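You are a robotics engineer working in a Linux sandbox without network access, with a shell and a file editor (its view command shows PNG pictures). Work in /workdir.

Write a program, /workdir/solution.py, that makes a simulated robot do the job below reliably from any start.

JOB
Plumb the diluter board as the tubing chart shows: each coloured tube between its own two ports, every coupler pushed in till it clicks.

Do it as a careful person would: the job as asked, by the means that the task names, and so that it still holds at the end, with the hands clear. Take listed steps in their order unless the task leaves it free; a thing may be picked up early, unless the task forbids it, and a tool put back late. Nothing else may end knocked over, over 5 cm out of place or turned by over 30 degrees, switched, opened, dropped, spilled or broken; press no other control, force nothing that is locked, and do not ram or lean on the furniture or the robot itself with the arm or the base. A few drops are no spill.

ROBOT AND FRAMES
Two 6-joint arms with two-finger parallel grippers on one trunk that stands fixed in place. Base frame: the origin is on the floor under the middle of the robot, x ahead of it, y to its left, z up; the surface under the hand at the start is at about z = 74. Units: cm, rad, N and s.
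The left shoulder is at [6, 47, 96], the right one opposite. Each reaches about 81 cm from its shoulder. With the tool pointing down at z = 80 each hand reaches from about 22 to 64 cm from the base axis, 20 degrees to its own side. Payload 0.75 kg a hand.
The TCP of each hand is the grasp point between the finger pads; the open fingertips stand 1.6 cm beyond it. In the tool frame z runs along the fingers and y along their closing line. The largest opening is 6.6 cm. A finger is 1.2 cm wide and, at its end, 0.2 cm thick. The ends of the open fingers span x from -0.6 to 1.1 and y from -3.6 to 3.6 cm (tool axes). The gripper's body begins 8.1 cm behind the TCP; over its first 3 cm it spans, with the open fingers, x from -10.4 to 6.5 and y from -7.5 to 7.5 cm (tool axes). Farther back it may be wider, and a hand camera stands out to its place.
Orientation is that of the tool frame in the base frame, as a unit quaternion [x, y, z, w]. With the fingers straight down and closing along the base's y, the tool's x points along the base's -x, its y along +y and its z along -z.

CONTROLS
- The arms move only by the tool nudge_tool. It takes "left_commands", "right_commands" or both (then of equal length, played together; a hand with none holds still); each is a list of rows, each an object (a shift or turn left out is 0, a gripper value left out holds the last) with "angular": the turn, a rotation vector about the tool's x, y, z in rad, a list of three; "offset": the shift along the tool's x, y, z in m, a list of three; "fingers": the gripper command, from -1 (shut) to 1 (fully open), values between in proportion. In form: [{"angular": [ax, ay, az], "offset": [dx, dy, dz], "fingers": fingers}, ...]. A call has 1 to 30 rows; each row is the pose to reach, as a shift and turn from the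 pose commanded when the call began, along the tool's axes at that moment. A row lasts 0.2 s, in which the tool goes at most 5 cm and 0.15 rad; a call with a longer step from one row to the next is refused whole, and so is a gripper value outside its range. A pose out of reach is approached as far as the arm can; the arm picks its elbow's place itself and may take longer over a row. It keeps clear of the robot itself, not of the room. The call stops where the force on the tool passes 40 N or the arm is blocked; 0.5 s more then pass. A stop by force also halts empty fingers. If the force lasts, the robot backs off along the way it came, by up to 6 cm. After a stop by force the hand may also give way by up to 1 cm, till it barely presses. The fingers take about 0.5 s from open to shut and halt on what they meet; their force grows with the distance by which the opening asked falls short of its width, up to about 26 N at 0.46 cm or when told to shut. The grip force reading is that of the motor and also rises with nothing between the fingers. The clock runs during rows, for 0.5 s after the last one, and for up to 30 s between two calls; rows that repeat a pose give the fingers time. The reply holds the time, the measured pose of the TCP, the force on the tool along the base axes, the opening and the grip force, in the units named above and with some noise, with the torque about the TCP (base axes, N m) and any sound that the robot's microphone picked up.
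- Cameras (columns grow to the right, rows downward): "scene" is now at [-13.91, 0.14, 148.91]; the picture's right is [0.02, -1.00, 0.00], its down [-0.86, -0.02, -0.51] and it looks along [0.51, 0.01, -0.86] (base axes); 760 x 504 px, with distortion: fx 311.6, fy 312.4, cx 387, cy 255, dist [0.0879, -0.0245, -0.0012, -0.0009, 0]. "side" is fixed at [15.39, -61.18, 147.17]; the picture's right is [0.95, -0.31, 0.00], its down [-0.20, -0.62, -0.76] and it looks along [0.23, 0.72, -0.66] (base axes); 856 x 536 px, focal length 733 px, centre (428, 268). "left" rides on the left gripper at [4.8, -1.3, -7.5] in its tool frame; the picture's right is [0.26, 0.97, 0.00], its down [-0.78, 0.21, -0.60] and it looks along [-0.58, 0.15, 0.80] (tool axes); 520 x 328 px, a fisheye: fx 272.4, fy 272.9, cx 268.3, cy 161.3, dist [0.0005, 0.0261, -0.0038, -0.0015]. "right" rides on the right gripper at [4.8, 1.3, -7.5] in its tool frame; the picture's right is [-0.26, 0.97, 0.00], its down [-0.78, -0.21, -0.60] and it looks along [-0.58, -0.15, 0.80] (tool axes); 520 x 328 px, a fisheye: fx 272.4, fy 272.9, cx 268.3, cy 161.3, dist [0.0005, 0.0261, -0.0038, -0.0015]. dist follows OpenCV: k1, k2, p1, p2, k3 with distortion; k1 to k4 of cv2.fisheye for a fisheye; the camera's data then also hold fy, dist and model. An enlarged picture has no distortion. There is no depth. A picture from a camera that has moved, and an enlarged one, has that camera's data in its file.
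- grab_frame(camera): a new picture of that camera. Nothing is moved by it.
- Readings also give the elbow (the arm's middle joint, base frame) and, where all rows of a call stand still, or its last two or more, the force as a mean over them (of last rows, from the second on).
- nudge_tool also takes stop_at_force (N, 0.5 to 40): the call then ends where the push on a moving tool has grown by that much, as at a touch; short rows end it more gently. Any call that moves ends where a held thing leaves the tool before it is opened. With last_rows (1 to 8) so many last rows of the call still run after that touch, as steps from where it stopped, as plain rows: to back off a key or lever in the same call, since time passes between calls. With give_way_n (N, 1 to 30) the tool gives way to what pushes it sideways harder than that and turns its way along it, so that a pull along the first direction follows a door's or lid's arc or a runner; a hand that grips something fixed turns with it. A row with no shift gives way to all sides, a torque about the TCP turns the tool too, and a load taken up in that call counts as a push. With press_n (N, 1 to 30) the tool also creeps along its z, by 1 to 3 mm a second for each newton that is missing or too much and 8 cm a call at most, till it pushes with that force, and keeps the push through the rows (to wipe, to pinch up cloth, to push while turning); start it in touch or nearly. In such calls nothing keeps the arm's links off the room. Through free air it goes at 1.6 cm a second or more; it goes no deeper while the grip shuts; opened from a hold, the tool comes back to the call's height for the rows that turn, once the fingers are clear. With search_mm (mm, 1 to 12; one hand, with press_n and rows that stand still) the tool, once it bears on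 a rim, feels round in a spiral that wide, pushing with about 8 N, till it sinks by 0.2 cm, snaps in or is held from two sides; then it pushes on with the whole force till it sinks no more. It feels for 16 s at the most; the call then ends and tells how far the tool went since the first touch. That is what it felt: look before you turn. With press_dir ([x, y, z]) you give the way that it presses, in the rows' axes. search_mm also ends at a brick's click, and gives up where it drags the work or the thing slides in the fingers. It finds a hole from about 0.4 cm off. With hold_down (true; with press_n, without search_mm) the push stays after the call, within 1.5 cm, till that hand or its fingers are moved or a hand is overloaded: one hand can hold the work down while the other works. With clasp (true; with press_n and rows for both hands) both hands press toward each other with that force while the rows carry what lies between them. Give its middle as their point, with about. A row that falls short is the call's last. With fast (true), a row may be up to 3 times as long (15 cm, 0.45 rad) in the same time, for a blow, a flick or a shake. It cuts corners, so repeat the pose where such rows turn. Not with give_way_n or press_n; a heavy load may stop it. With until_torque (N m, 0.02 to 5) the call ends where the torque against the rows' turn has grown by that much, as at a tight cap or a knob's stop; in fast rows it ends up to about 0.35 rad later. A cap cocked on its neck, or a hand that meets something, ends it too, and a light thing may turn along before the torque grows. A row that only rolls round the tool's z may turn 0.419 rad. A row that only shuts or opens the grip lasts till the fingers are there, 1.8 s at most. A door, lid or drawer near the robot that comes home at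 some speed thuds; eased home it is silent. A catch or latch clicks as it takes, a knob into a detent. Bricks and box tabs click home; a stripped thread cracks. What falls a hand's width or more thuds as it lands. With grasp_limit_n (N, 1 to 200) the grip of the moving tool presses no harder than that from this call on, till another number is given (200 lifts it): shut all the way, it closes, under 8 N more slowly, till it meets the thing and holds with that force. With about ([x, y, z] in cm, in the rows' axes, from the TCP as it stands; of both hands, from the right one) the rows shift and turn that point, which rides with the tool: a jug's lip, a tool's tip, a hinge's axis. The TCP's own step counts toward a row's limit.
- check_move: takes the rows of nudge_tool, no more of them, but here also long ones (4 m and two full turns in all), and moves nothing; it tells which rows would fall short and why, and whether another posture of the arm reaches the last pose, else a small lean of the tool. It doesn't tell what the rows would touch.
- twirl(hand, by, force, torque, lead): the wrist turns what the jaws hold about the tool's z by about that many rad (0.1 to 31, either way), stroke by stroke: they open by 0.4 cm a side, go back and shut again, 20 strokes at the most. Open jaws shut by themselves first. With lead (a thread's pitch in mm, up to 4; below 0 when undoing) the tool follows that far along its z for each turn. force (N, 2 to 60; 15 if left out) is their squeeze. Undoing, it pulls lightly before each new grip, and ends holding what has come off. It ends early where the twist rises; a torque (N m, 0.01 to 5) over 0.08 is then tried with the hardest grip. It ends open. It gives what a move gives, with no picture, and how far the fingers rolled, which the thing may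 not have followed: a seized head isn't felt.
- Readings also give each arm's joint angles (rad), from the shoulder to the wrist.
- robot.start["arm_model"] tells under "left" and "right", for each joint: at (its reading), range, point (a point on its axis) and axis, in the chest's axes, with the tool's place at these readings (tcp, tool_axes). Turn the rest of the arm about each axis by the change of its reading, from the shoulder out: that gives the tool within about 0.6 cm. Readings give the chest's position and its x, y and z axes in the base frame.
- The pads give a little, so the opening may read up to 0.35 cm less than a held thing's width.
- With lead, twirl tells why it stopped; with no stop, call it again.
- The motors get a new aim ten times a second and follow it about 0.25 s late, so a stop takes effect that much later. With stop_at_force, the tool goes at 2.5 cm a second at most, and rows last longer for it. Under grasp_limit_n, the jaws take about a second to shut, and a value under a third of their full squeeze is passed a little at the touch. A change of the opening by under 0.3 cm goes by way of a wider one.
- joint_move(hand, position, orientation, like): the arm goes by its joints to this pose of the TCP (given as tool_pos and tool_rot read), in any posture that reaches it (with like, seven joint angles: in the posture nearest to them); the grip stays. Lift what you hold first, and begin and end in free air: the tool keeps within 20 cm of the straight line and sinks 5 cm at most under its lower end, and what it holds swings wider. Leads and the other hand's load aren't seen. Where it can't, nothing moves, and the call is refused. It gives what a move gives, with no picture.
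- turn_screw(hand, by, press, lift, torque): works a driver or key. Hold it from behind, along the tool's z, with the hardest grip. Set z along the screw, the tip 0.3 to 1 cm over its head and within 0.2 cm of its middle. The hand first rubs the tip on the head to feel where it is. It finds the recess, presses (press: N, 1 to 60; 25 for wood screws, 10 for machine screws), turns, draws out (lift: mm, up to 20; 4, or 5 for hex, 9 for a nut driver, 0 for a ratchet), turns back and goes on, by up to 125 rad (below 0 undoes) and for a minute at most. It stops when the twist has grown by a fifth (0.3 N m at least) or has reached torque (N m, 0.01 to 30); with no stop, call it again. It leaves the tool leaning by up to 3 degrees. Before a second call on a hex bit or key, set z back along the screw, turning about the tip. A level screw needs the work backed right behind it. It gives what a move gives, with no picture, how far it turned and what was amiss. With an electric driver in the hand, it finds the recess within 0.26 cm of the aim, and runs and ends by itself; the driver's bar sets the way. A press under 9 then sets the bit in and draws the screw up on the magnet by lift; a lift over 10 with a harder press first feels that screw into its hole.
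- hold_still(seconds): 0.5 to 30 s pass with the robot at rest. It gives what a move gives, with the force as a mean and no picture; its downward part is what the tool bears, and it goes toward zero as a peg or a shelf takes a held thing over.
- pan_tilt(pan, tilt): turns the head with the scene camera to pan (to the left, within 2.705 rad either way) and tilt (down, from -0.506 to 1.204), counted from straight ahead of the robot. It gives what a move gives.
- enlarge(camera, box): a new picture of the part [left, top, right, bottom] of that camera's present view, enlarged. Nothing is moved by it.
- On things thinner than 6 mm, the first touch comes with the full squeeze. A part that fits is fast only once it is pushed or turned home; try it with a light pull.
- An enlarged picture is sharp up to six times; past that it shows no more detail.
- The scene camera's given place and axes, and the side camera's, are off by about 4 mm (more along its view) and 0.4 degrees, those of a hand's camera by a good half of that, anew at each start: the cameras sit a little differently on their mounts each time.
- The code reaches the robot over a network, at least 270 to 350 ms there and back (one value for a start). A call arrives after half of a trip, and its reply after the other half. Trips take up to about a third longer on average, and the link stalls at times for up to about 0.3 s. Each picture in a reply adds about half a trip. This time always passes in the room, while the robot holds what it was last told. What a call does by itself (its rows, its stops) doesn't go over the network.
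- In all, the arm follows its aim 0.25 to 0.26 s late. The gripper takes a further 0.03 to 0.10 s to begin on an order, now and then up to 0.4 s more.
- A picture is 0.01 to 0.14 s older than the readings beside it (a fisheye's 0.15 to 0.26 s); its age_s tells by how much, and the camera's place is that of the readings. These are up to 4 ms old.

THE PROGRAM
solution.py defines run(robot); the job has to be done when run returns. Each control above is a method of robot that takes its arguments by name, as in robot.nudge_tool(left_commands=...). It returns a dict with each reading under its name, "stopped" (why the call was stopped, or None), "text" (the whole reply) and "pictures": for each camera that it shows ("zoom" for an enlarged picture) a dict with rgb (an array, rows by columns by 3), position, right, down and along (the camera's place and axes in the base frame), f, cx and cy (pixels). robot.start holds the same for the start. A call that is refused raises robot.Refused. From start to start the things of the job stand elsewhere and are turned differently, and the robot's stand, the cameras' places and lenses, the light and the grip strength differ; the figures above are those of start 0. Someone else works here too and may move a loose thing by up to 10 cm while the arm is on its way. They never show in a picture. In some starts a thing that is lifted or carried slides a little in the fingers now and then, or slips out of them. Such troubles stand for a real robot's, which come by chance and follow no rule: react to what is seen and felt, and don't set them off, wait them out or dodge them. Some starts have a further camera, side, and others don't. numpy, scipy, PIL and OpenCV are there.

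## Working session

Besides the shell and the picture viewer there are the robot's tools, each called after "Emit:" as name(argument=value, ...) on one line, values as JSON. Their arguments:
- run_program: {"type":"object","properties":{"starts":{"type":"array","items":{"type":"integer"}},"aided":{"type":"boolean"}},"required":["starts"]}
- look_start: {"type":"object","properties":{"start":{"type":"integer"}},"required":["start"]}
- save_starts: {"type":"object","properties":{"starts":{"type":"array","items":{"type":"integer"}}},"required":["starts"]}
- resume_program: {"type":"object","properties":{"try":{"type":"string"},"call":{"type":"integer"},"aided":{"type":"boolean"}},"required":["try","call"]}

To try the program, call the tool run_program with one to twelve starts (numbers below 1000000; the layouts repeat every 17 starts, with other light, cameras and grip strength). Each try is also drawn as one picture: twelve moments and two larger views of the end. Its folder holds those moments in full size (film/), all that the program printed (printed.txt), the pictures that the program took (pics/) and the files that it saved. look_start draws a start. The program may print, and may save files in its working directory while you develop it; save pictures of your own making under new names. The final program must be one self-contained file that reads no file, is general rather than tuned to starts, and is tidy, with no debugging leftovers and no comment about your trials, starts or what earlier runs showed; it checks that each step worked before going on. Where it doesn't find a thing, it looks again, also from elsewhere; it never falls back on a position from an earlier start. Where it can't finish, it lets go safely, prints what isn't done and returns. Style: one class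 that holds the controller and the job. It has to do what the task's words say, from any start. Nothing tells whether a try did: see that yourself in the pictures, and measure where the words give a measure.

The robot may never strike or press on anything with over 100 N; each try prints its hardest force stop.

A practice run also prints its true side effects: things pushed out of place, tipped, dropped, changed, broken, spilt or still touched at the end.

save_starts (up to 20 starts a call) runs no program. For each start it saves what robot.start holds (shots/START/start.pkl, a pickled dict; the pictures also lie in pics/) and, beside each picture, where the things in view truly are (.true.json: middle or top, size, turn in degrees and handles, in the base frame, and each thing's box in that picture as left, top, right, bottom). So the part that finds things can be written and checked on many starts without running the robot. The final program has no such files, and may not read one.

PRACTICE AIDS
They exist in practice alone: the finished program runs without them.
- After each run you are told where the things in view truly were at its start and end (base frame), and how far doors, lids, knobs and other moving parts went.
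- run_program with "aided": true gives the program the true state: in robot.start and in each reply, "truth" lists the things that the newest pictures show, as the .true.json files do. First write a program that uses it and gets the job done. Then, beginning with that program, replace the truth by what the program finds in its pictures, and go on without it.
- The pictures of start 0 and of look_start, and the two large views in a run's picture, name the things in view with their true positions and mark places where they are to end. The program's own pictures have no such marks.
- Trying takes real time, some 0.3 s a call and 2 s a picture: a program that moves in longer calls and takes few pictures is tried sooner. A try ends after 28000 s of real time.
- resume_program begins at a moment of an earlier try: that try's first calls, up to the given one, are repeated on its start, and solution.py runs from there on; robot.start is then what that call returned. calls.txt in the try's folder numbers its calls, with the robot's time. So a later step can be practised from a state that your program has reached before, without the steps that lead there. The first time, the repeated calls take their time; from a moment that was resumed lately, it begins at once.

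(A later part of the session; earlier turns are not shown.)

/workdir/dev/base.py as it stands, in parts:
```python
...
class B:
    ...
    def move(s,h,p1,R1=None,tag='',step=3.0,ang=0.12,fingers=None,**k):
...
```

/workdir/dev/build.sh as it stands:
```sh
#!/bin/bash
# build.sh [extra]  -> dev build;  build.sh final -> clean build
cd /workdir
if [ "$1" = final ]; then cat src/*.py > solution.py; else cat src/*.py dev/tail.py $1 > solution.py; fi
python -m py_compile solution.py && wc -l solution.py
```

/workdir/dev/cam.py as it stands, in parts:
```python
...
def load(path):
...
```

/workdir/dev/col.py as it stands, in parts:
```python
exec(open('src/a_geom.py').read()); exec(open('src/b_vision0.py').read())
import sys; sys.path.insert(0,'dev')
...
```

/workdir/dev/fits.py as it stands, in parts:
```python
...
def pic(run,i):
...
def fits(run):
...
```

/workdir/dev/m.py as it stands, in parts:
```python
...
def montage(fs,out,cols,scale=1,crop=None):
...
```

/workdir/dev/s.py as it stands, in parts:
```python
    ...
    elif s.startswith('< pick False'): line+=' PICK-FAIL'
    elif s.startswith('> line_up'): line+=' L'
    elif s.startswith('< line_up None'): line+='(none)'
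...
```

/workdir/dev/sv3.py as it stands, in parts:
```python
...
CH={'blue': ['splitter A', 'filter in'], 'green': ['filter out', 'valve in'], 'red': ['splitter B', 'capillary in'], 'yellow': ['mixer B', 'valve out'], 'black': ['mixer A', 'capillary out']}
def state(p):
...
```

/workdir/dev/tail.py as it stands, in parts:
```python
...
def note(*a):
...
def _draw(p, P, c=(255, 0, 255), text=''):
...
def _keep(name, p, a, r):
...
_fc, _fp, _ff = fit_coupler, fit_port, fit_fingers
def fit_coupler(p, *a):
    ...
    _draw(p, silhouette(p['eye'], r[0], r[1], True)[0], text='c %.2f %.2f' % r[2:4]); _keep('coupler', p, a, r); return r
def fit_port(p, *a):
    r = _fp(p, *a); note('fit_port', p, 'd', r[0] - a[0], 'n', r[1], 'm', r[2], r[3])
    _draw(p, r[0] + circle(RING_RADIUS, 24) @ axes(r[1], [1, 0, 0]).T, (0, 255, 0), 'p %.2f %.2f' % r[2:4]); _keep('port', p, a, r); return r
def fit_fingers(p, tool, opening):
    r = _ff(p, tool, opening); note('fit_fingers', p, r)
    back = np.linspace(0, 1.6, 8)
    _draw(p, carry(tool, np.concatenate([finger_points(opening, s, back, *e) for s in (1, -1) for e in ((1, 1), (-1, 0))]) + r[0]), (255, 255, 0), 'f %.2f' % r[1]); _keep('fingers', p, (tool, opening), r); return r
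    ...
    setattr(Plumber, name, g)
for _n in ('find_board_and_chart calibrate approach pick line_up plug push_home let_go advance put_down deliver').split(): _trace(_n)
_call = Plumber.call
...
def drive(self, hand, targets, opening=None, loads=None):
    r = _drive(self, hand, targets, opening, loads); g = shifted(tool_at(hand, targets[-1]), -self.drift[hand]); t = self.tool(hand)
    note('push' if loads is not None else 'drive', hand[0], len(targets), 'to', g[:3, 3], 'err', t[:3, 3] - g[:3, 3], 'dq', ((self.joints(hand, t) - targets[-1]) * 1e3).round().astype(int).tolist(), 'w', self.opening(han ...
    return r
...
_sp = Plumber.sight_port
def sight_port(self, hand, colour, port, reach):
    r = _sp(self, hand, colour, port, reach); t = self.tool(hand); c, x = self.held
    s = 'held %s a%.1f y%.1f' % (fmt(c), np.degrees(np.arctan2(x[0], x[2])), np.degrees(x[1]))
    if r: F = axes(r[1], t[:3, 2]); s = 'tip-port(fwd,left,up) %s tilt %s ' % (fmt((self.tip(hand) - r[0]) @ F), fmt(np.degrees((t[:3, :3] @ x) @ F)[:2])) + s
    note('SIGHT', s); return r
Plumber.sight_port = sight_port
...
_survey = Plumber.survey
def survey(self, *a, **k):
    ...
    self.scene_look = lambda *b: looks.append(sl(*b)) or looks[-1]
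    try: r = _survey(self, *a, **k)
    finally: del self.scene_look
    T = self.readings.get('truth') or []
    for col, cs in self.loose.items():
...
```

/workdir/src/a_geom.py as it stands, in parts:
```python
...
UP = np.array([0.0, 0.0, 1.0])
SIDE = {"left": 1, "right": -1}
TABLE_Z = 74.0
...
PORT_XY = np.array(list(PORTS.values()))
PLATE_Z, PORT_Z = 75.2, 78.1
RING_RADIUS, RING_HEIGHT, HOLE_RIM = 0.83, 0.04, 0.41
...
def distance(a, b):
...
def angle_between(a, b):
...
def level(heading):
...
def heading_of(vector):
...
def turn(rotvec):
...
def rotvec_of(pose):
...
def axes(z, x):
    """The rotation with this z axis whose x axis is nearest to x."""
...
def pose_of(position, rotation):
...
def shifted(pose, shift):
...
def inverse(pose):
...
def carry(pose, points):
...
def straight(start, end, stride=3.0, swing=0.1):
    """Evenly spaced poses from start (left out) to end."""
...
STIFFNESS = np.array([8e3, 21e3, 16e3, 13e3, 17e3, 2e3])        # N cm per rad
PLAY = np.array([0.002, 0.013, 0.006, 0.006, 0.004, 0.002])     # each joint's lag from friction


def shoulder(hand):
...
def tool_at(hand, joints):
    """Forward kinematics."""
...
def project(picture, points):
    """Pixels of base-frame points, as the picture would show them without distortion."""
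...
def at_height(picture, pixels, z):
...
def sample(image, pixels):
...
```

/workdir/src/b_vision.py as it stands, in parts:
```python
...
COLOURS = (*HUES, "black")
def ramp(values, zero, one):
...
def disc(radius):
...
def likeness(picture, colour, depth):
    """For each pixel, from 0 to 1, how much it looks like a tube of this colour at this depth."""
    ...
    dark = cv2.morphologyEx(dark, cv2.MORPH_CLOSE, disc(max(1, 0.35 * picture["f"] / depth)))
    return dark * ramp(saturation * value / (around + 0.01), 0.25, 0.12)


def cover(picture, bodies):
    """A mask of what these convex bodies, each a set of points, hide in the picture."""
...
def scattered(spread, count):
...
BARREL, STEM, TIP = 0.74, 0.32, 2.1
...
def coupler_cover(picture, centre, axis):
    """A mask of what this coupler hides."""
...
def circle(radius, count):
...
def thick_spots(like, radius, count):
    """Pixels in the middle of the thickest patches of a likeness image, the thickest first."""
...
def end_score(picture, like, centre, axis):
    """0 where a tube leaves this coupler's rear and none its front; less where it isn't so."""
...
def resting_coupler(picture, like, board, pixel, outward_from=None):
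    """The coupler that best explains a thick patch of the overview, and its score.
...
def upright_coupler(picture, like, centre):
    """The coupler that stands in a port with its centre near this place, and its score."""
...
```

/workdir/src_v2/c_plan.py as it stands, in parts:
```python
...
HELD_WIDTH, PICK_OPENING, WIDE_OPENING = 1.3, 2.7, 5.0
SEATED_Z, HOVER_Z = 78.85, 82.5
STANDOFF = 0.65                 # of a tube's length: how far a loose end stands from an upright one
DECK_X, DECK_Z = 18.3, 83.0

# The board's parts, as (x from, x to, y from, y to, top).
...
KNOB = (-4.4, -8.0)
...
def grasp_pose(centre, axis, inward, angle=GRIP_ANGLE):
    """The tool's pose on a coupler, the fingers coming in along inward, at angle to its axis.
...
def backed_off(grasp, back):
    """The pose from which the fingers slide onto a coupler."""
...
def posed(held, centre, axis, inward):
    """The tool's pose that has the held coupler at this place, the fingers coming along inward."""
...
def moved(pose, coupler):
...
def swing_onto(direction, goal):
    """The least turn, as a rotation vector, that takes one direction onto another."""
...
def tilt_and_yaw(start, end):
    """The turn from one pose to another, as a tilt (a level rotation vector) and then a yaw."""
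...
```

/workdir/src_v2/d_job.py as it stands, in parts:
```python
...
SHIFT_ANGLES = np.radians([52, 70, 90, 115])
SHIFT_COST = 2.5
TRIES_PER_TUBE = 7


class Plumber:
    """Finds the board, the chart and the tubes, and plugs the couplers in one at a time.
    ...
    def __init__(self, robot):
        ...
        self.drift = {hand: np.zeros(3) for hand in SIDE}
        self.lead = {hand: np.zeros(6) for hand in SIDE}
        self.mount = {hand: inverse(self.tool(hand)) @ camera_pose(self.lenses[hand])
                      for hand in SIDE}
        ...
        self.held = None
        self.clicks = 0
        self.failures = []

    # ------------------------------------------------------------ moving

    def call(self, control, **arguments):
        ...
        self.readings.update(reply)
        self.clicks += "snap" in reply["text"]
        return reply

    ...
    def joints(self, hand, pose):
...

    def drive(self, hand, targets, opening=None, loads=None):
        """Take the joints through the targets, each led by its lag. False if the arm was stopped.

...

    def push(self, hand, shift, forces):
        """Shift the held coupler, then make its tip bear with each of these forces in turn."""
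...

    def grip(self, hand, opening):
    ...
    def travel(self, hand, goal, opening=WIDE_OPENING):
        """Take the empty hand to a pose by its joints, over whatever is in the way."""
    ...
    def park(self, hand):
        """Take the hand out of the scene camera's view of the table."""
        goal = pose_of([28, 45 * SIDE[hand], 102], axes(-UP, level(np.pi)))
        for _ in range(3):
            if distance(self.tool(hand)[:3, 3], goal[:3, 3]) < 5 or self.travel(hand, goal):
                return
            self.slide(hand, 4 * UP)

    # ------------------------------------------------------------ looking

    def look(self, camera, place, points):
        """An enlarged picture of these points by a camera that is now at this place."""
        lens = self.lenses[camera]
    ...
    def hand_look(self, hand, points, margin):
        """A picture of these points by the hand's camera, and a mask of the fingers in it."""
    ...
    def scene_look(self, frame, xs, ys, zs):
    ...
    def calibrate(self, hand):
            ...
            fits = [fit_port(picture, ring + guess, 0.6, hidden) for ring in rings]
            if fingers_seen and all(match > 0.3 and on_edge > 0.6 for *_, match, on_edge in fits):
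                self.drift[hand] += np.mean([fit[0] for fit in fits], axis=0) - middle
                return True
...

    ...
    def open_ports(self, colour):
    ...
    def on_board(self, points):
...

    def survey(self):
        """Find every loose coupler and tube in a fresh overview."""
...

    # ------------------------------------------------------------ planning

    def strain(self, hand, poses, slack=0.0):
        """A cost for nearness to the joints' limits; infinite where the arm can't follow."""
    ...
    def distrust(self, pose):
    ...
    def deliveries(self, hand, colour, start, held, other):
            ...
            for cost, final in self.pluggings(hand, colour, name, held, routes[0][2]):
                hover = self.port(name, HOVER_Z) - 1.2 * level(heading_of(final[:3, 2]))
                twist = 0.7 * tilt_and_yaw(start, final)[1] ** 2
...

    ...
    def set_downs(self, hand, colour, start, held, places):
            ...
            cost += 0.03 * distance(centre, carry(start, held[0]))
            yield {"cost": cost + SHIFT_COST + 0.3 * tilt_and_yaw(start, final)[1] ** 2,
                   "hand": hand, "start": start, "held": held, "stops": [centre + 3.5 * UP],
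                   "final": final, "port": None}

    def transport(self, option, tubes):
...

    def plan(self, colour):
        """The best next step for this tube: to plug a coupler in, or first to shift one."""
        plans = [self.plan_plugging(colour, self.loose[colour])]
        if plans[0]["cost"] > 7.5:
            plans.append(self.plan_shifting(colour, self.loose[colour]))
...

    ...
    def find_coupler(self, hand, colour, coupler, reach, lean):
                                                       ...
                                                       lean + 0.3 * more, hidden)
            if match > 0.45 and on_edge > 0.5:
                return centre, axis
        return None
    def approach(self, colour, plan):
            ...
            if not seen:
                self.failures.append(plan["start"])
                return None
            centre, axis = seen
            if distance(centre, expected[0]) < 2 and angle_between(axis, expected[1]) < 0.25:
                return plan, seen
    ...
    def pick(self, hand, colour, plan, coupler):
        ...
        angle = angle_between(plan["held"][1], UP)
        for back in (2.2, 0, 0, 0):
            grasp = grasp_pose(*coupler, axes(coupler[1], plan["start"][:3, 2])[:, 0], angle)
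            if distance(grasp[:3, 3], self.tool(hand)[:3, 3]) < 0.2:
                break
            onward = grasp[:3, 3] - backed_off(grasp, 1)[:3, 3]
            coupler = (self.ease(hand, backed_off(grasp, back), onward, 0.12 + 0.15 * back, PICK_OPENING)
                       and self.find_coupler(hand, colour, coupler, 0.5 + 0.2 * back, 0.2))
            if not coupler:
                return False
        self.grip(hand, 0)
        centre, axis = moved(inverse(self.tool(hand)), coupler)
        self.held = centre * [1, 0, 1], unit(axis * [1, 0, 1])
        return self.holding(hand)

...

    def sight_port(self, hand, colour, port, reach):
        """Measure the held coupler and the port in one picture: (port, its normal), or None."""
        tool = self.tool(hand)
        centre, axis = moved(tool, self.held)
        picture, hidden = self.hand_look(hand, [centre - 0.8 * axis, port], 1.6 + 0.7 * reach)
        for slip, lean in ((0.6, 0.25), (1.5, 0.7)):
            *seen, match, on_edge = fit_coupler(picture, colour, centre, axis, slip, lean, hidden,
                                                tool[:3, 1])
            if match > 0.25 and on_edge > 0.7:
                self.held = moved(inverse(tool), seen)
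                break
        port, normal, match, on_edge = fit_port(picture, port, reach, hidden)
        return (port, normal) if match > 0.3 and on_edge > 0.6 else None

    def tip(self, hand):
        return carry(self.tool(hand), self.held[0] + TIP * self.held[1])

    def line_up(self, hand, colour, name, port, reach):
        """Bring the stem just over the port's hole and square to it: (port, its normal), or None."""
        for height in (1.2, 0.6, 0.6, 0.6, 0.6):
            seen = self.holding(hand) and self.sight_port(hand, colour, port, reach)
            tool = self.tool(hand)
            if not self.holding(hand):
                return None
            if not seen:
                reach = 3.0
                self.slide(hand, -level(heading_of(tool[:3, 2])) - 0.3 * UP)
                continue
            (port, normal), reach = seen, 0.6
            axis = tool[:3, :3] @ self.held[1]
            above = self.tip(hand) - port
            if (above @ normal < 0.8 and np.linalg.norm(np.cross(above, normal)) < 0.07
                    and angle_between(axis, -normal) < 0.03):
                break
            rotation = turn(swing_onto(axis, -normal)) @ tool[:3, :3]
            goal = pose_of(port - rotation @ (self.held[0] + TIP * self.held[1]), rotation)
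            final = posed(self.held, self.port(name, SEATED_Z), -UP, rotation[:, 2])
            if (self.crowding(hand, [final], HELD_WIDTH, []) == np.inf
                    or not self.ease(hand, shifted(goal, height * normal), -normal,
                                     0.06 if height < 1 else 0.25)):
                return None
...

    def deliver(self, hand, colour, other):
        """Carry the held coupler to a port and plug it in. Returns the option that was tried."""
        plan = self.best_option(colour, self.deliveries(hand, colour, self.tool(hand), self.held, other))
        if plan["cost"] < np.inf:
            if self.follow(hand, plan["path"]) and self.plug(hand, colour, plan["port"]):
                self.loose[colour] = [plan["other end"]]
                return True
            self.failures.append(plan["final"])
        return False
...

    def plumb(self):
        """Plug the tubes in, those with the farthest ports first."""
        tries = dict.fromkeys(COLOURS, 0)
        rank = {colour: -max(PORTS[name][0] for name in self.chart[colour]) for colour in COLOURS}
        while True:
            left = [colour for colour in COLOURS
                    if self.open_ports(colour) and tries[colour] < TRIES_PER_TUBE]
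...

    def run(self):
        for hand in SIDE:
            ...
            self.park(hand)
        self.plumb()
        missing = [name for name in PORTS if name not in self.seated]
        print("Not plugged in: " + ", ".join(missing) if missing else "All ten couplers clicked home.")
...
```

View /workdir/view/a.png

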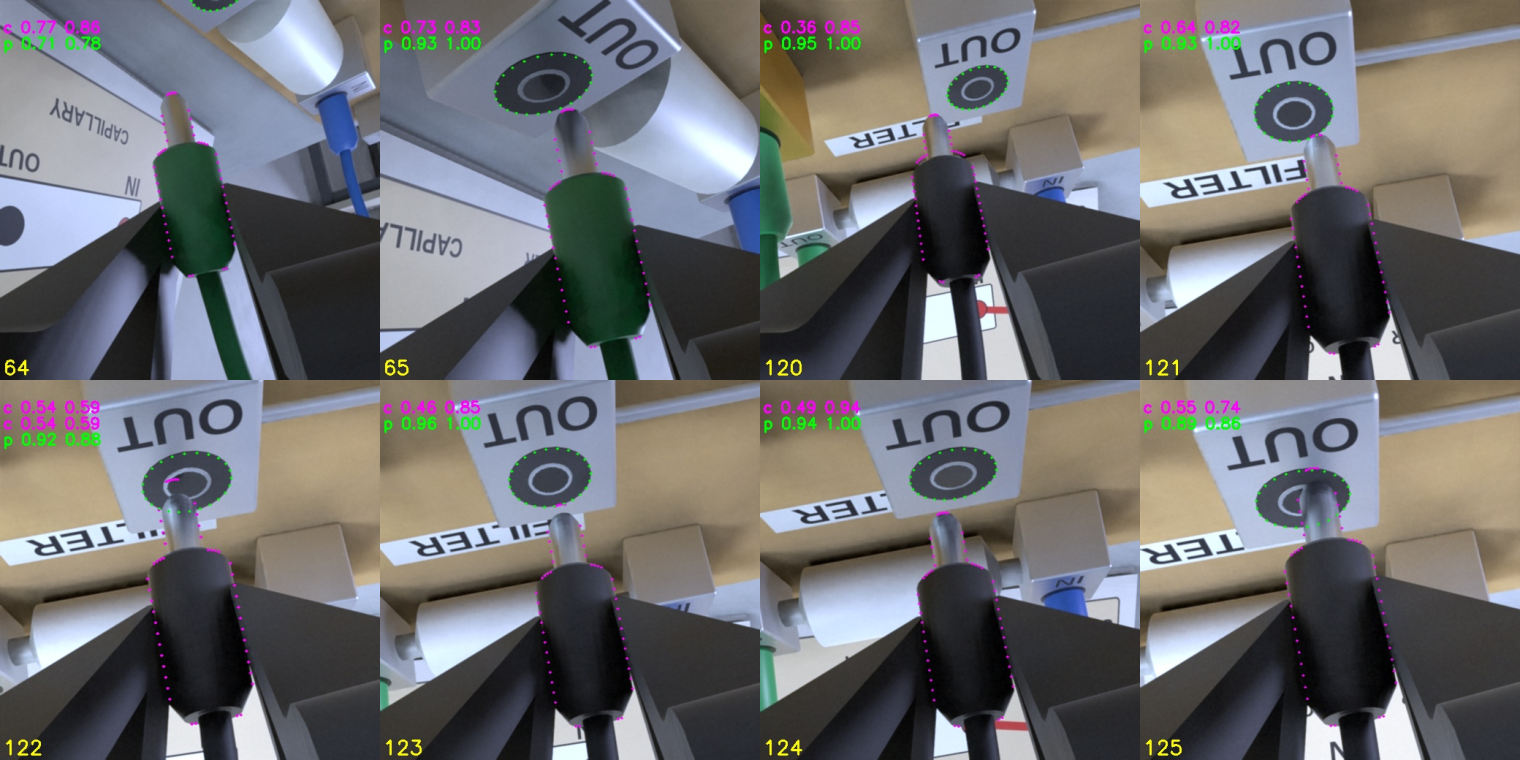

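```bash
cd /workdir && python - <<'EOF'
s=open('src/d_job.py').read()
def rep(a,b,new):
    global s
    i=s.index(a); j=s.index(b,i); s=s[:i]+new+s[j:]
def sub(a,b):
    global s
    assert s.count(a)==1,(a,s.count(a)); s=s.replace(a,b)

sub('''SHIFT_COST = 2.5
TRIES_PER_TUBE = 7
''','''SHIFT_COST = 2.5
TRIES_PER_TUBE = (6, 12, 16)    # after the first, second and last round of the tubes
''')
rep('''        self.lead = {hand''','''        self.mount =''','''        self.command = {hand: self.tool(hand) for hand in SIDE}
        self.lead = {hand: np.zeros(6) for hand in SIDE}
        self.trim = {hand: np.zeros(6) for hand in SIDE}
''')
sub('''        self.failures = []
''','''        self.failures = []
        self.phantoms = {colour: [] for colour in COLOURS}
        self.shifts = dict.fromkeys(COLOURS, 0)
''')
rep('''    def drive(''','''    def push(''','''    def drive(self, hand, targets, opening=None, loads=0):
        """Take the joints through the targets, each led by its lag. False if the arm was stopped.

        loads, one for each target, lead the joints further so that the tool bears on something."""
        aims = []
        for before, target in zip([self.joints(hand, self.tool(hand)), *targets], targets):
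            self.lead[hand] = np.where(np.abs(target - before) > 8e-4,
                                       np.sign(target - before) * PLAY, self.lead[hand])
            aims.append(target + self.lead[hand] + self.trim[hand])
        stops = [self.command[hand], *(tool_at(hand, aim) for aim in np.add(aims, loads))]
        poses = [pose for a, b in itertools.pairwise(stops) for pose in straight(a, b, 4.8, 0.12)]
        while poses:
            steps = list(itertools.takewhile(
                lambda step: np.linalg.norm(rotvec_of(step)) < 2.0,
                [inverse(self.command[hand]) @ pose for pose in poses[:30]]))
            rows = [{"offset": list(step[:3, 3] / 100), "angular": list(rotvec_of(step))}
                    for step in steps]
            if opening is not None:
                rows[0]["fingers"] = opening / 3.3 - 1
            try:
                stopped = self.call("nudge_tool", **{f"{hand}_commands": rows})["stopped"]
            except self.robot.Refused:
                return False
            if stopped:
                self.command[hand] = shifted(self.tool(hand), self.drift[hand])
                return False
            self.command[hand], poses = poses[len(rows) - 1], poses[len(rows):]
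        return True

    def follow(self, hand, path, opening=None):
        """A long move, with time to settle at its end. False if it was stopped."""
        self.trim[hand] = np.zeros(6)
        return self.drive(hand, [self.joints(hand, pose) for pose in [*path, path[-1]]], opening)

    def slide(self, hand, shift):
        """A short, straight move. False if it was stopped."""
        path = straight(self.tool(hand), shifted(self.tool(hand), shift), 1.2)
        return self.drive(hand, [self.joints(hand, pose) for pose in path])

    def miss(self, hand, goal, onward):
        """How far the tool is from the goal; the way in which it will go on counts little."""
        offset = self.tool(hand)[:3, 3] - goal[:3, 3]
        return distance(offset, 0.6 * (offset @ onward) * onward)

    def ease(self, hand, goal, onward, within, opening=None):
        """Bring the tool to within this distance of the goal. False if it can't get there.

        Each joint runs up to the goal the way in which it will go on, so that its friction is
        the same every time, and what is left over is made up for in the next run-up."""
        path = straight(self.tool(hand), shifted(goal, -0.5 * onward), 1.2)
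        if self.strain(hand, [*path, goal], slack=0.09) == np.inf:
            return False
        target = self.joints(hand, goal)
        step = self.joints(hand, shifted(goal, 0.5 * onward)) - target
        run_up = np.copysign(np.maximum(np.abs(step), 0.004), step)
        way = [self.joints(hand, pose) for pose in path[:-1]]
        for _ in range(4):
            way += [target - share * run_up for share in (1, 1, 0.65, 0.3, 0, 0)]
            if not self.drive(hand, way, opening):
                return False
            left, way = target - self.joints(hand, self.tool(hand)), []
            self.trim[hand] = np.clip(self.trim[hand] + 0.65 * left, -MOST_TRIM, MOST_TRIM)
            if self.miss(hand, goal, onward) < within:
                break
        return self.miss(hand, goal, onward) < 1.0

''')
rep('''        for _ in range(3):
            if distance(self.tool(hand)[:3, 3], goal''','''    # ------------------------------------------------------------ looking''','''        for _ in range(3):
            if distance(self.tool(hand)[:3, 3], goal[:3, 3]) < 5 or self.travel(hand, goal):
                break
            self.slide(hand, 4 * UP)
        resting = shifted(self.tool(hand), self.drift[hand])
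        if distance(self.command[hand][:3, 3], resting[:3, 3]) > 1.5:
            self.command[hand] = resting

''')
sub('''            if fingers_seen and all(match > 0.3 and on_edge > 0.6 for *_, match, on_edge in fits):
''','''            if fingers_seen and all(fits):
''')
rep('''    def survey(self):''','''    # ------------------------------------------------------------ planning''','''    def spot(self, picture, colour, hidden=0):
        """What looks like a coupler of this colour in a picture of the table: (coupler, score)."""
        depth = distance(at_height(picture, np.array(picture["shade"].shape[::-1]) / 2, 76),
                         picture["eye"])
        like = likeness(picture, colour, depth) * (1 - hidden) * cover(
            picture, [carry(self.board, list(itertools.product(*TABLE_TOP, [TABLE_Z])))])
        pixels = np.argwhere(cv2.erode(like, np.ones((2, 2))) > 0.7)[::3, ::-1]
        points = at_height(picture, pixels.reshape(-1, 2), 74.5)
        if self.anchor(colour) is None:
            self.lying[colour] = np.concatenate([self.lying[colour], points[~self.on_board(points)]])
        upright = [upright_coupler(picture, like, self.port(name, SEATED_Z + 0.7))
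                   for name in PORTS if name not in self.seated]
        found = [(coupler, match + end_score(picture, like, *coupler))
                 for coupler, match in upright if match > 0.6]
        if colour == "black":
            like = like * (1 - cover(picture, [carry(self.board, [*place, z] + circle(1.1, 12))
                                               for place in (*PORT_XY, KNOB) for z in (PORT_Z, 79)]))
        found += [resting_coupler(picture, like, self.board, pixel, self.anchor(colour))
                  for pixel in thick_spots(like, 0.7 * picture["f"] / depth, 12)]
        if self.anchor(colour) is not None:
            plugged = self.anchor(colour) - picture["eye"]
            found = [(coupler, match) for coupler, match in found if distance(plugged, 0)
                     * angle_between(coupler[0] - picture["eye"], plugged) > 3]
        return [(coupler, match - 0.15 * self.on_board(coupler[0])) for coupler, match in found]

    def believe(self, colour, sightings):
        """Take the likeliest of these sightings for the tube's loose couplers."""
        def credit(sighting):
            (centre, _), match = sighting
            return match - 0.2 * sum(distance(centre, place) < 3 for place in self.phantoms[colour])

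        anchor, kept = self.anchor(colour), []
        for coupler, match in sorted(sightings, key=credit, reverse=True):
            ends = [centre for (centre, _), _ in kept] + ([] if anchor is None else [anchor])
            if match > 0.4 and len(ends) < 2 and all(
                    4 < distance(coupler[0], end) < LONGEST_TUBE for end in ends):
                kept.append((coupler, match))
        self.loose[colour] = [coupler for coupler, _ in kept]
        if len(kept) == 2 and min(match for _, match in kept) > 0.5 and not self.seated:
            self.length[colour] = distance(*(centre for centre, _ in self.loose[colour]))

    def survey(self):
        """Check the plugged couplers, and find the loose ones, in a fresh overview."""
        picture = self.scene_look(self.board, (-31, 16), (-42, 29), [TABLE_Z])
        for name, colour in list(self.seated.items()):
            seat = self.port(name, SEATED_Z)
            barrel = project(picture, seat + 0.9 * UP + scattered([0.4, 0.4, 0.6], 100))
            like = likeness(picture, colour, distance(seat, picture["eye"]))
            if sample(like, barrel[None]).mean() < 0.05:
                del self.seated[name]
        for colour in COLOURS:
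            self.lying[colour] = np.zeros((0, 3))
            self.believe(colour, self.spot(picture, colour) if self.open_ports(colour) else [])

    def search(self, colour):
        """Look over the table for this tube with the hands' cameras."""
        sightings = []
        for hand, ys in (("left", (18, 0)), ("right", (-16, -32))):
            for x, y in itertools.product((-22, -3), ys):
                middle = carry(self.board, [x, y, TABLE_Z])
                toward = level(heading_of(middle - shoulder(hand)))
                pose = pose_of(middle + 22 * UP + 4 * toward, axes(-UP - 0.3 * toward, toward))
                pose = pose_of(middle + 22 * UP - 4 * toward, axes(-UP - 0.3 * toward, -toward))
                if self.strain(hand, [pose]) < np.inf and self.travel(hand, pose, 6.6):
                    picture, hidden = self.hand_look(hand, middle, 14)
                    sightings += self.spot(picture, colour, hidden)
            self.park(hand)
        self.believe(colour, sightings)

''')
sub('''            yield {"cost": cost + SHIFT_COST + 0.3 * tilt_and_yaw(start, final)[1] ** 2,
                   "hand": hand, "start": start, "held": held, "stops": [centre + 3.5 * UP],
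                   "final": final, "port": None}
''','''            cost += 0.3 * tilt_and_yaw(start, final)[1] ** 2 + self.distrust(final)
            yield {"cost": cost + SHIFT_COST * (1 + 2 * self.shifts[colour]),
                   "hand": hand, "start": start, "held": held, "stops": [centre + 3.5 * UP],
                   "final": final, "port": None}
''')
sub('''HOVER_Z) - 1.2 * level''','''HOVER_Z) - 1.8 * level''')
sub('''            if match > 0.45 and on_edge > 0.5:
''','''            if match > 0.25 and on_edge > 0.5 and match + on_edge > 1.05:
''')
sub('''                self.failures.append(plan["start"])
                return None
''','''                self.failures.append(plan["start"])
                self.phantoms[colour].append(expected[0])
                return None
''')
rep('''        for back in (2.2, 0, 0, 0):''','''        self.grip(hand, 0)''','''        for back in (2.2, 0, 0, 0):
            grasp = grasp_pose(*coupler, axes(coupler[1], plan["start"][:3, 2])[:, 0], angle)
            onward = grasp[:3, 3] - backed_off(grasp, 1)[:3, 3]
            if self.miss(hand, grasp, onward) < 0.18:
                break
            if not self.ease(hand, backed_off(grasp, back), onward, 0.12 + 0.15 * back, PICK_OPENING):
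                if self.miss(hand, grasp, onward) < 0.4:
                    break
                return False
            coupler = self.find_coupler(hand, colour, coupler, 0.5 + 0.2 * back, 0.2)
            if not coupler:
                return False
''')
rep('''    def sight_port(''','''    def deliver(''','''    def sight_port(self, hand, colour, port, reach):
        """Measure the held coupler and the port in one picture.

        Returns whether the coupler was seen in the fingers, and (port, its normal) or None."""
        tool = self.tool(hand)
        centre, axis = moved(tool, self.held)
        picture, hidden = self.hand_look(hand, [centre - 0.8 * axis, port], 1.6 + 0.7 * reach)
        for slip, lean in ((0.6, 0.25), (1.5, 0.7)):
            *seen, match, on_edge = fit_coupler(picture, colour, centre, axis, slip, lean, hidden,
                                                tool[:3, 1])
            if match > 0.25 and on_edge > 0.7:
                self.held = moved(inverse(tool), seen)
                break
        hidden = np.maximum(hidden, coupler_cover(picture, *moved(tool, self.held)))
        return self.holding(hand) and match + on_edge > 1.0, fit_port(picture, port, reach, hidden)

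    def tip(self, hand):
        return carry(self.tool(hand), self.held[0] + TIP * self.held[1])

    def find_port(self, hand, colour, name):
        """Find the port from above, from a few places if need be: (port, its normal), or None."""
        frame = axes(UP, self.tool(hand)[:3, 2])
        for step in ((-1.5, 0, 0), (0, 1.2, 0.3), (-0.5, -2.4, 0), None):
            in_hand, port = self.sight_port(hand, colour, self.port(name), 3.0)
            if in_hand and port:
                return port
            if not (step and self.holding(hand) and self.slide(hand, frame @ step)):
                return None

    def line_up(self, hand, colour, name, port, normal):
        """Bring the stem just over the port's hole and square to it: (port, its normal), or None."""
        misses = 0
        for height in (1.2, 0.6, 0.6, 0.6, 0.6, 0.6):
            tool = self.tool(hand)
            rotation = turn(swing_onto(tool[:3, :3] @ self.held[1], -normal)) @ tool[:3, :3]
            goal = pose_of(port - rotation @ (self.held[0] + TIP * self.held[1]), rotation)
            final = posed(self.held, self.port(name, SEATED_Z), -UP, rotation[:, 2])
            if (misses > 1 or self.crowding(hand, [final], HELD_WIDTH, []) == np.inf
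                    or not self.ease(hand, shifted(goal, height * normal), -normal,
                                     0.06 if height < 1 else 0.25)):
                return None
            in_hand, seen = self.sight_port(hand, colour, port, 0.6 + misses)
            if not (in_hand and seen):
                misses += 1
                continue
            port, normal = seen
            above = self.tip(hand) - port
            if (above @ normal < 0.9 and np.linalg.norm(np.cross(above, normal)) < 0.08
                    and angle_between(self.tool(hand)[:3, :3] @ self.held[1], -normal) < 0.04):
                break
        return seen if in_hand else None

    def push_home(self, hand, port, normal):
        """Push the stem, now in the hole, home until it clicks, rocking it if need be."""
        round_about = np.tile(circle(1, 8), (2, 1))
        for force, rock in ((16, 0), (18, 6), (23, 9)):
            left = 1.2 + (self.tip(hand) - port) @ normal
            forces = [-normal * force * share for share in (0.3, 0.6, 1, 1)]
            if rock:
                forces += [*(rock * round_about - force * normal), -force * normal]
            if self.clicked or not self.push(hand, -normal * np.clip(left, 0, 0.9), forces):
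                return

    def plug(self, hand, colour, name):
        """Set the held coupler, now near its port, into the hole and push it home."""
        self.clicked = False
        seen = self.find_port(hand, colour, name)
        for _ in range(5):
            seen = seen and self.line_up(hand, colour, name, *seen)
            if not seen:
                return False
            port, normal = seen
            self.push(hand, -normal * ((self.tip(hand) - port) @ normal + 0.5), [-2 * normal] * 2)
            in_hand, seen_now = self.sight_port(hand, colour, port, 0.5)
            port, _ = seen_now or seen
            if in_hand and (port - self.tip(hand)) @ normal > 0.25:
                self.push_home(hand, port, normal)
            if self.clicked:
                self.seated[name] = colour
                self.push(hand, np.zeros(3), [np.zeros(3)])
                return True
            self.push(hand, 0.3 * normal, [6 * normal] * 2)
            self.slide(hand, normal * max(0, 1.0 - (self.tip(hand) - port) @ normal))
            in_hand, seen_now = self.sight_port(hand, colour, port, 0.8)
            seen = in_hand and (seen_now or seen)
        return False

''')
sub('''        self.clicks = 0
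''','''        self.clicked = False
''')
sub('''        self.clicks += "snap" in reply["text"]
''','''        self.clicked |= "snap" in reply["text"]
''')
sub('''                self.loose[colour] = [plan["other end"]]
                return True
''','''                self.loose[colour], self.shifts[colour] = [plan["other end"]], 0
                return True
''')
sub('''        if plan["cost"] < np.inf:
            self.follow(hand, plan["path"] + straight(plan["path"][-1], plan["final"], 0.7))
''','''        if plan["cost"] < np.inf:
            self.follow(hand, plan["path"] + straight(plan["path"][-1], plan["final"], 0.7))
            self.failures.append(plan["final"])
        self.shifts[colour] += 1
''')
rep('''    def plumb(self):''','''    def run(self):''','''    def plumb(self, tries, limit):
        """Plug the tubes in, those with the farthest ports first, up to limit tries for each."""
        rank = {colour: -max(PORTS[name][0] for name in self.chart[colour]) for colour in COLOURS}
        while True:
            self.survey()
            left = [colour for colour in COLOURS if self.open_ports(colour) and tries[colour] < limit]
            if not left:
                return
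            due = ([colour for colour in left if self.anchor(colour) is not None]
                   or [colour for colour in left if rank[colour] == min(map(rank.get, left))])
            plans = {colour: self.plan_plugging(colour, self.loose[colour]) for colour in due}
            colour = min(due, key=lambda colour: plans[colour]["cost"])
            tries[colour] += 1
            plan = self.plan(colour, plans[colour])
            if plan["cost"] == np.inf:
                self.phantoms[colour] += [centre for centre, _ in self.loose[colour]]
                self.search(colour)
                plan = self.plan(colour)
                tries[colour] += 2 * (plan["cost"] == np.inf)
            self.advance(colour, plan)

''')
sub('''        self.plumb()
''','''        tries = dict.fromkeys(COLOURS, 0)
        for limit in TRIES_PER_TUBE:
            self.plumb(tries, limit)
''')
sub('''    def plan(self, colour):
        """The best next step for this tube: to plug a coupler in, or first to shift one."""
        plans = [self.plan_plugging(colour, self.loose[colour])]
''','''    def plan(self, colour, plugging=None):
        """The best next step for this tube: to plug a coupler in, or first to shift one."""
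        plans = [plugging or self.plan_plugging(colour, self.loose[colour])]
''')
sub('''                pose = pose_of(middle + 22 * UP + 4 * toward, axes(-UP - 0.3 * toward, toward))
''','')
open('src/d_job.py','w').write(s)
s=open('src/a_geom.py').read()
sub('''# each joint's lag from friction
''','''# each joint's lag from friction
MOST_TRIM = np.array([0.015, 0.012, 0.015, 0.02, 0.015, 0.03])
''')
open('src/a_geom.py','w').write(s)
s=open('src/c_plan.py').read()
sub("78.85, 82.5","78.85, 82.8")
sub('''DECK_X, DECK_Z = 18.3, 83.0
''','''LONGEST_TUBE = 45.0
DECK_X, DECK_Z = 18.3, 83.0
TABLE_TOP = (-31, 11), (-42, 27.5)      # in the board's frame
''')
open('src/c_plan.py','w').write(s)

s=open('dev/tail.py').read()
rep("def fit_port(p, *a):","def fit_fingers",'''def fit_port(p, *a):
    r = _fp(p, *a); _keep('port', p, a, r)
    if r is None: note('fit_port', p, 'NONE'); _draw(p, a[0] + circle(0.1, 8), (0, 0, 255), 'no port'); return r
    note('fit_port', p, 'd', r[0] - a[0], 'n', r[1])
    _draw(p, r[0] + circle(RING_RADIUS, 24) @ axes(r[1], [1, 0, 0]).T, (0, 255, 0), 'p'); return r
''')
sub("def drive(self, hand, targets, opening=None, loads=None):","def drive(self, hand, targets, opening=None, loads=0):")
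sub("'push' if loads is not None else 'drive'","'push' if np.ndim(loads) else 'drive'")
sub("r = _sp(self, hand, colour, port, reach); t","ok, r = _sp(self, hand, colour, port, reach); t")
sub("note('SIGHT', s); return r","note('SIGHT', s, '' if ok else 'LOST'); return ok, r")
sub("approach pick line_up","approach pick search find_port line_up")
sub("    try: r = _survey(self, *a, **k)\n    finally: del self.scene_look\n","    before = dict(self.seated)\n    try: r = _survey(self, *a, **k)\n    finally: del self.scene_look\n    if before != self.seated: note('!! UNSEATED', str(set(before) - set(self.seated)))\n")
open('dev/tail.py','w').write(s)
s=open('dev/s.py').read()
sub("    elif s.startswith('> line_up')","    elif s.startswith('> search'): line+=' SEARCH'\n    elif s.startswith('< find_port None'): line+=' NO-PORT'\n    elif s.endswith('LOST'): line+=' lost'\n    elif s.startswith('> line_up')")
open('dev/s.py','w').write(s)
EOF
cat > dev/sv8.py <<'EOF'
exec(open('/workdir/dev/sv3.py').read().split("if __name__")[0])
class R: pass
k,n=int(sys.argv[1]),int(sys.argv[2]); t0=time.time(); N=0; low=[]
for run,i in pickle.load(open('/workdir/dev/overviews.pkl','rb'))[k::n]:
    p=pic(run,i); seated,loose=state(p); r=R(); r.start=pickle.load(open('/workdir/shots/0/start.pkl','rb'))
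    P=Plumber(r); P.chart=CH; P.board=p['board']; P.seated=dict(seated); P.scene_look=lambda *a:p; P.survey(); N+=1
    if P.seated!=seated: print(run,i,'UNSEATED',set(seated)-set(P.seated))
    for name,col in seated.items():
        seat=P.port(name,SEATED_Z); low.append(sample(likeness(p,col,distance(seat,p['eye'])),project(p, seat + 0.9 * UP + scattered([0.4, 0.4, 0.6], 100))[None]).mean())
    for col in COLOURS:
        d=[min([distance(c,t) for t in loose[col]],default=99) for c,_ in P.loose[col]]
        if len(d)!=len(loose[col]) or max(d,default=0)>1.5: print(run,i,col,np.array(d),len(loose[col]),[carry(inverse(P.board),c).round(0) for c,_ in P.loose[col]],[carry(inverse(P.board),c).round(0) for c in loose[col]])
print((time.time()-t0)/N,np.sort(low)[:8])
EOF
(OMP_NUM_THREADS=1 python dev/sv8.py 0 2 > /tmp/a.txt 2>&1 & OMP_NUM_THREADS=1 python dev/sv8.py 1 2 > /tmp/b.txt 2>&1; wait; cat /tmp/a.txt /tmp/b.txt)
```

```text
013_start1 20 blue [0.28 4.  ] 2 [array([-15.,   3.,  75.]), array([ 9., 24., 75.])] [array([ 6., 23., 77.]), array([-15.,   3.,  75.])]
013_start1 33 blue [0.3] 2 [array([-14.,   3.,  75.])] [array([ 9., 21., 76.]), array([-14.,   3.,  75.])]
013_start1 48 yellow [0.22] 2 [array([-12.,  23.,  75.])] [array([-12.,  23.,  75.]), array([-13.,  -2.,  75.])]
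1.0356721212697584 [0.39 0.52 0.72 0.82 0.83 0.89 0.9  0.91]
013_start1 27 blue [0.31] 2 [array([-14.,   3.,  75.])] [array([ 9., 21., 76.]), array([-14.,   3.,  75.])]
013_start1 43 blue [0.29] 2 [array([-14.,   3.,  75.])] [array([ 9., 21., 76.]), array([-14.,   3.,  75.])]
013_start1 69 yellow [0.68] 2 [array([-11., -31.,  75.])] [array([-6., -8., 77.]), array([-10., -30.,  75.])]
013_start12 68 yellow [0.75] 2 [array([-10., -29.,  75.])] [array([-2., -7., 76.]), array([-10., -30.,  75.])]
1.0239913293293543 [0.49 0.72 0.72 0.79 0.82 0.83 0.89 0.9 ]
```

```bash
cd /workdir && python - <<'EOF'
s=open('src/d_job.py').read()
a='''        if len(kept) == 2 and min(match for _, match in kept) > 0.5 and not self.seated:
            self.length[colour] = distance(*(centre for centre, _ in self.loose[colour]))
'''
b='''        if len(kept) == 2 and min(match for _, match in kept) > 0.47:
            span = distance(*(centre for centre, _ in self.loose[colour]))
            self.length[colour] = max(self.length[colour], span)
'''
assert a in s; open('src/d_job.py','w').write(s.replace(a,b))
EOF
cat > dev/g3.py <<'EOF'
exec(open('/workdir/dev/fits.py').read())
for run in sys.argv[1].split(','):
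    out=[]
    for name,i,a,r in fits(run):
        if name!='coupler' or a[0]!='black' or len(a)>6: continue
        n=fit_coupler(pic(run,i),*a); out.append('%d: %.2f/%.2f>%.2f/%.2f d%.1f'%(i,r[2],r[3],n[2],n[3],distance(n[0],r[0])))
    print(run,' | '.join(out))
EOF
(OMP_NUM_THREADS=1 python dev/g3.py 015_start1,015_start6 > /tmp/a.txt 2>&1 & OMP_NUM_THREADS=1 python dev/g3.py 015_start10 > /tmp/b.txt 2>&1; wait; cat /tmp/a.txt /tmp/b.txt); dev/build.sh
```

```text
015_start1 53: 0.90/0.86>0.92/0.88 d0.0 | 54: 0.92/0.86>0.81/0.82 d0.0 | 55: 0.89/0.92>0.66/0.88 d0.0 | 63: 0.77/0.76>0.76/0.71 d0.0 | 64: 0.60/0.84>0.60/0.84 d0.0 | 65: 0.61/0.76>0.60/0.82 d0.0 | 66: 0.56/0.80>0.57/0.80 d0.0 | 67: 0.64/0.78>0.62/0.79 d0.0
015_start6 54: 0.65/0.88>0.68/0.86 d0.1 | 55: 0.78/0.72>0.70/0.68 d0.0 | 56: 0.60/0.86>0.35/0.68 d0.0 | 58: 0.45/0.88>0.62/0.84 d0.0 | 59: 0.80/0.96>0.90/0.86 d0.0 | 60: 0.73/0.90>0.72/0.82 d0.0
015_start10 83: 0.92/0.88>0.93/0.88 d0.1 | 84: 0.93/0.86>0.94/0.84 d0.1 | 85: 0.92/0.92>0.91/0.89 d0.0 | 86: 0.91/0.82>0.87/0.82 d0.1 | 98: 0.60/0.22>0.71/0.86 d2.0 | 99: 0.71/0.84>0.72/0.86 d0.1 | 100: 0.56/0.82>0.69/0.86 d0.0 | 101: 0.59/0.88>0.65/0.82 d0.0 | 102: 0.36/0.31>0.39/0.19 d0.3 | 103: 0.39/0.43>0.40/0.29 d0.2 | 105: 0.41/0.94>0.30/0.86 d0.1 | 106: 0.42/0.92>0.59/0.54 d2.6 | 108: 0.42/0.90>0.50/0.48 d2.3 | 109: 0.51/0.32>0.54/0.54 d2.3 | 111: 0.41/0.92>0.53/0.41 d2.3 | 112: 0.39/0.92>0.59/0.55 d2.6 | 114: 0.45/0.82>0.58/0.77 d0.1 | 115: 0.69/0.78>0.69/0.82 d0.0 | 116: 0.66/0.90>0.65/0.84 d0.0 | 117: 0.60/0.98>0.50/0.88 d0.1 | 118: 0.63/0.70>0.55/0.84 d0.0 | 119: 0.59/0.88>0.58/0.81 d0.1
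1694 solution.py
```

```bash
cd /workdir && cat > dev/g4.py <<'EOF'
exec(open('/workdir/dev/fits.py').read())
ims=[]
for x in sys.argv[1:]:
    run,i=x.split(':'); i=int(i); p=pic(run,i); a=next(f[2] for f in fits(run) if f[1]==i and f[0]=='coupler'); depth=distance(a[1],p['eye'])
    hue, saturation, value = cv2.split(p["hsv"]); span = 2 * int(2.2 * p["f"] / depth) + 1
    around = cv2.morphologyEx(cv2.medianBlur(value, 5), cv2.MORPH_CLOSE, np.ones((span, span), np.uint8)); r=value/(around+0.01)
    ims+=[cv2.resize(m,(300,300)) for m in (bgr(p),cv2.applyColorMap((np.clip((r-0.2)/0.6,0,1)*255).astype(np.uint8),cv2.COLORMAP_JET),np.dstack([(likeness(p,'black',depth)*255).astype(np.uint8)]*3))]
montage(ims,'/workdir/view/a.png',6)
EOF
python dev/g4.py 015_start10:106 015_start6:56 015_start6:58 015_start10:114 015_start1:55 015_start10:121
```

```text
(no output)
```

View /workdir/view/a.png

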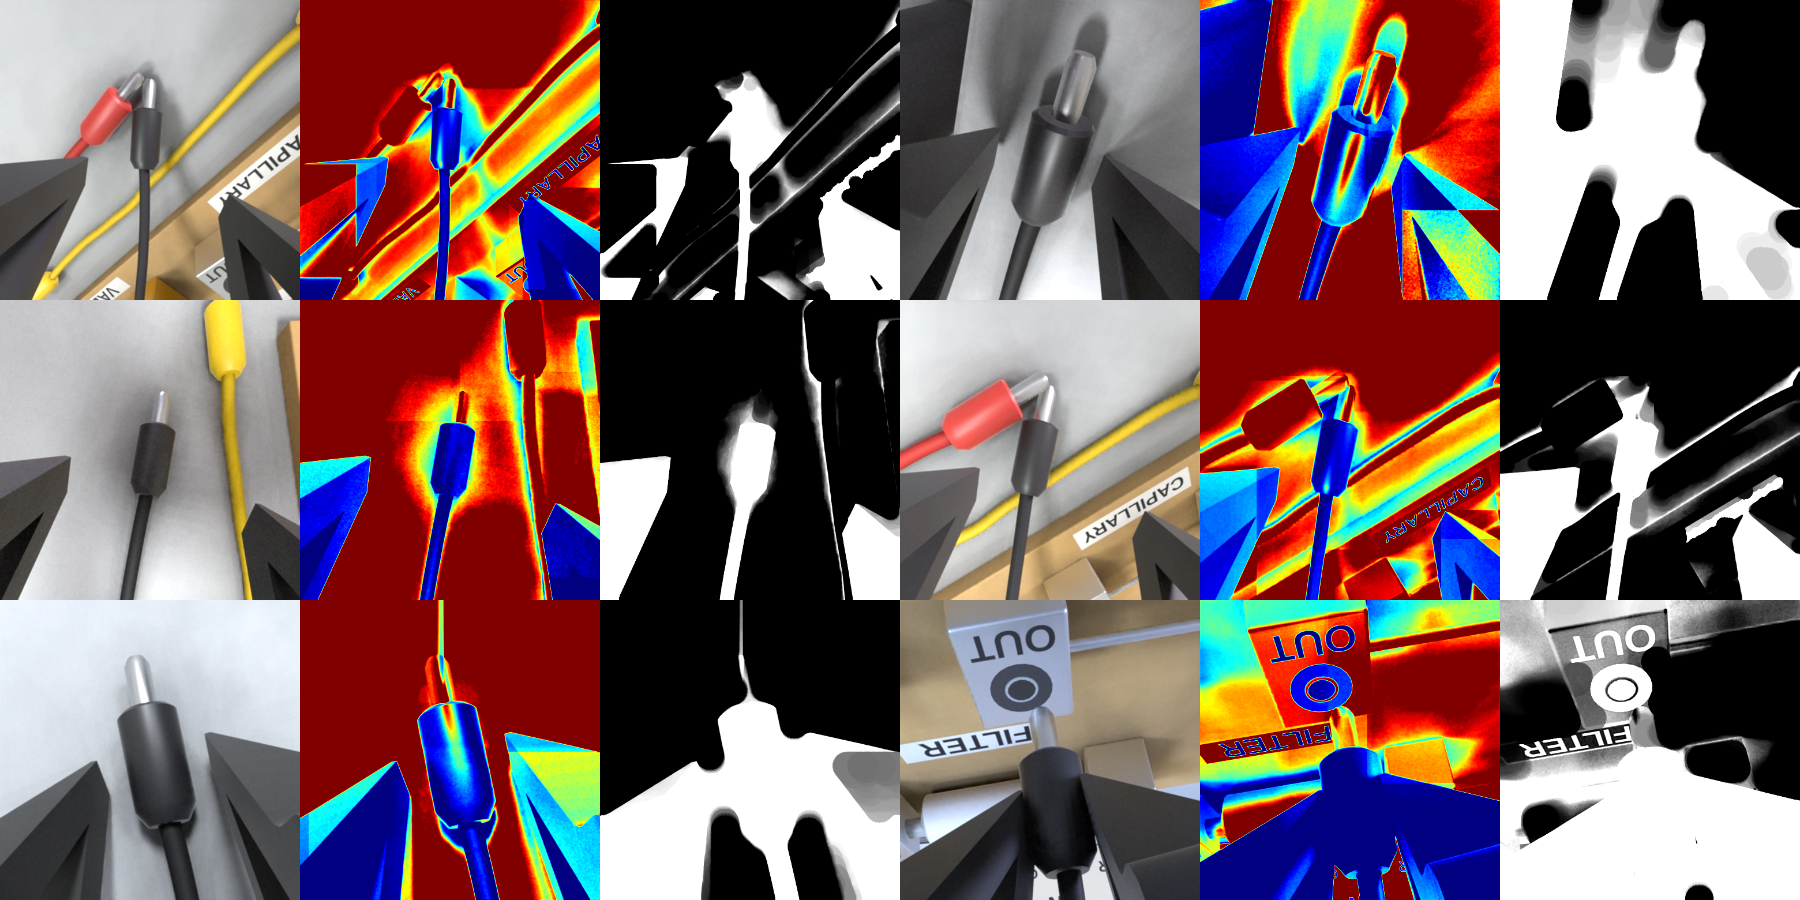

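```bash
cd /workdir && python - <<'EOF'
s=open('src/b_vision.py').read()
i=s.index('    span = 2 * int(2.2 *'); j=s.index('    return dark *')
s=s[:i]+'''    scale = picture["f"] / depth
    around = cv2.morphologyEx(cv2.medianBlur(value, 5), cv2.MORPH_CLOSE,
                              np.ones((2 * int(2.2 * scale) + 1,) * 2, np.uint8))
    dark = ramp(value / (around + 0.01), 0.6, np.interp(scale, (15, 25), (0.42, 0.28)))
    dark = cv2.morphologyEx(dark, cv2.MORPH_CLOSE, disc(4))
'''+s[j:]
open('src/b_vision.py','w').write(s)
EOF
(OMP_NUM_THREADS=1 python dev/g3.py 015_start1,015_start6 > /tmp/a.txt 2>&1 & OMP_NUM_THREADS=1 python dev/g3.py 015_start10 > /tmp/b.txt 2>&1; wait; cat /tmp/a.txt /tmp/b.txt); python dev/g2.py 015_start10 | grep black
```

```text
015_start1 53: 0.90/0.86>0.91/0.86 d0.1 | 54: 0.92/0.86>0.90/0.84 d0.0 | 55: 0.89/0.92>0.85/0.88 d0.0 | 63: 0.77/0.76>0.81/0.71 d0.0 | 64: 0.60/0.84>0.68/0.84 d0.0 | 65: 0.61/0.76>0.68/0.79 d0.0 | 66: 0.56/0.80>0.61/0.80 d0.0 | 67: 0.64/0.78>0.71/0.79 d0.0
015_start6 54: 0.65/0.88>0.69/0.71 d0.3 | 55: 0.78/0.72>0.71/0.62 d0.2 | 56: 0.60/0.86>0.63/0.68 d0.0 | 58: 0.45/0.88>0.80/0.84 d0.0 | 59: 0.80/0.96>0.79/0.86 d0.0 | 60: 0.73/0.90>0.86/0.80 d0.0
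015_start10 83: 0.92/0.88>0.93/0.91 d0.1 | 84: 0.93/0.86>0.92/0.84 d0.1 | 85: 0.92/0.92>0.89/0.88 d0.0 | 86: 0.91/0.82>0.86/0.82 d0.1 | 98: 0.60/0.22>0.84/0.86 d2.0 | 99: 0.71/0.84>0.84/0.88 d0.1 | 100: 0.56/0.82>0.58/0.86 d0.0 | 101: 0.59/0.88>0.57/0.82 d0.0 | 102: 0.36/0.31>0.30/0.27 d0.0 | 103: 0.39/0.43>0.40/0.50 d1.6 | 105: 0.41/0.94>0.62/0.86 d0.1 | 106: 0.42/0.92>0.62/0.86 d0.1 | 108: 0.42/0.90>0.62/0.88 d0.0 | 109: 0.51/0.32>0.49/0.41 d3.0 | 111: 0.41/0.92>0.62/0.88 d0.1 | 112: 0.39/0.92>0.61/0.88 d0.1 | 114: 0.45/0.82>0.74/0.80 d0.2 | 115: 0.69/0.78>0.45/0.48 d2.1 | 116: 0.66/0.90>0.53/0.84 d0.0 | 117: 0.60/0.98>0.60/0.88 d0.1 | 118: 0.63/0.70>0.64/0.84 d0.0 | 119: 0.59/0.88>0.47/0.83 d0.1
 015_start10 87 black 46.5: 52 52 52 51 52 52 52 52 52 52 
 015_start10 120 black 46.9: 44 42 42 42 42 41 41 43 44 47 48 43 42 42 42 42 42 44 
```

```bash
cd /workdir && dev/build.sh
```

```text
1694 solution.py
```

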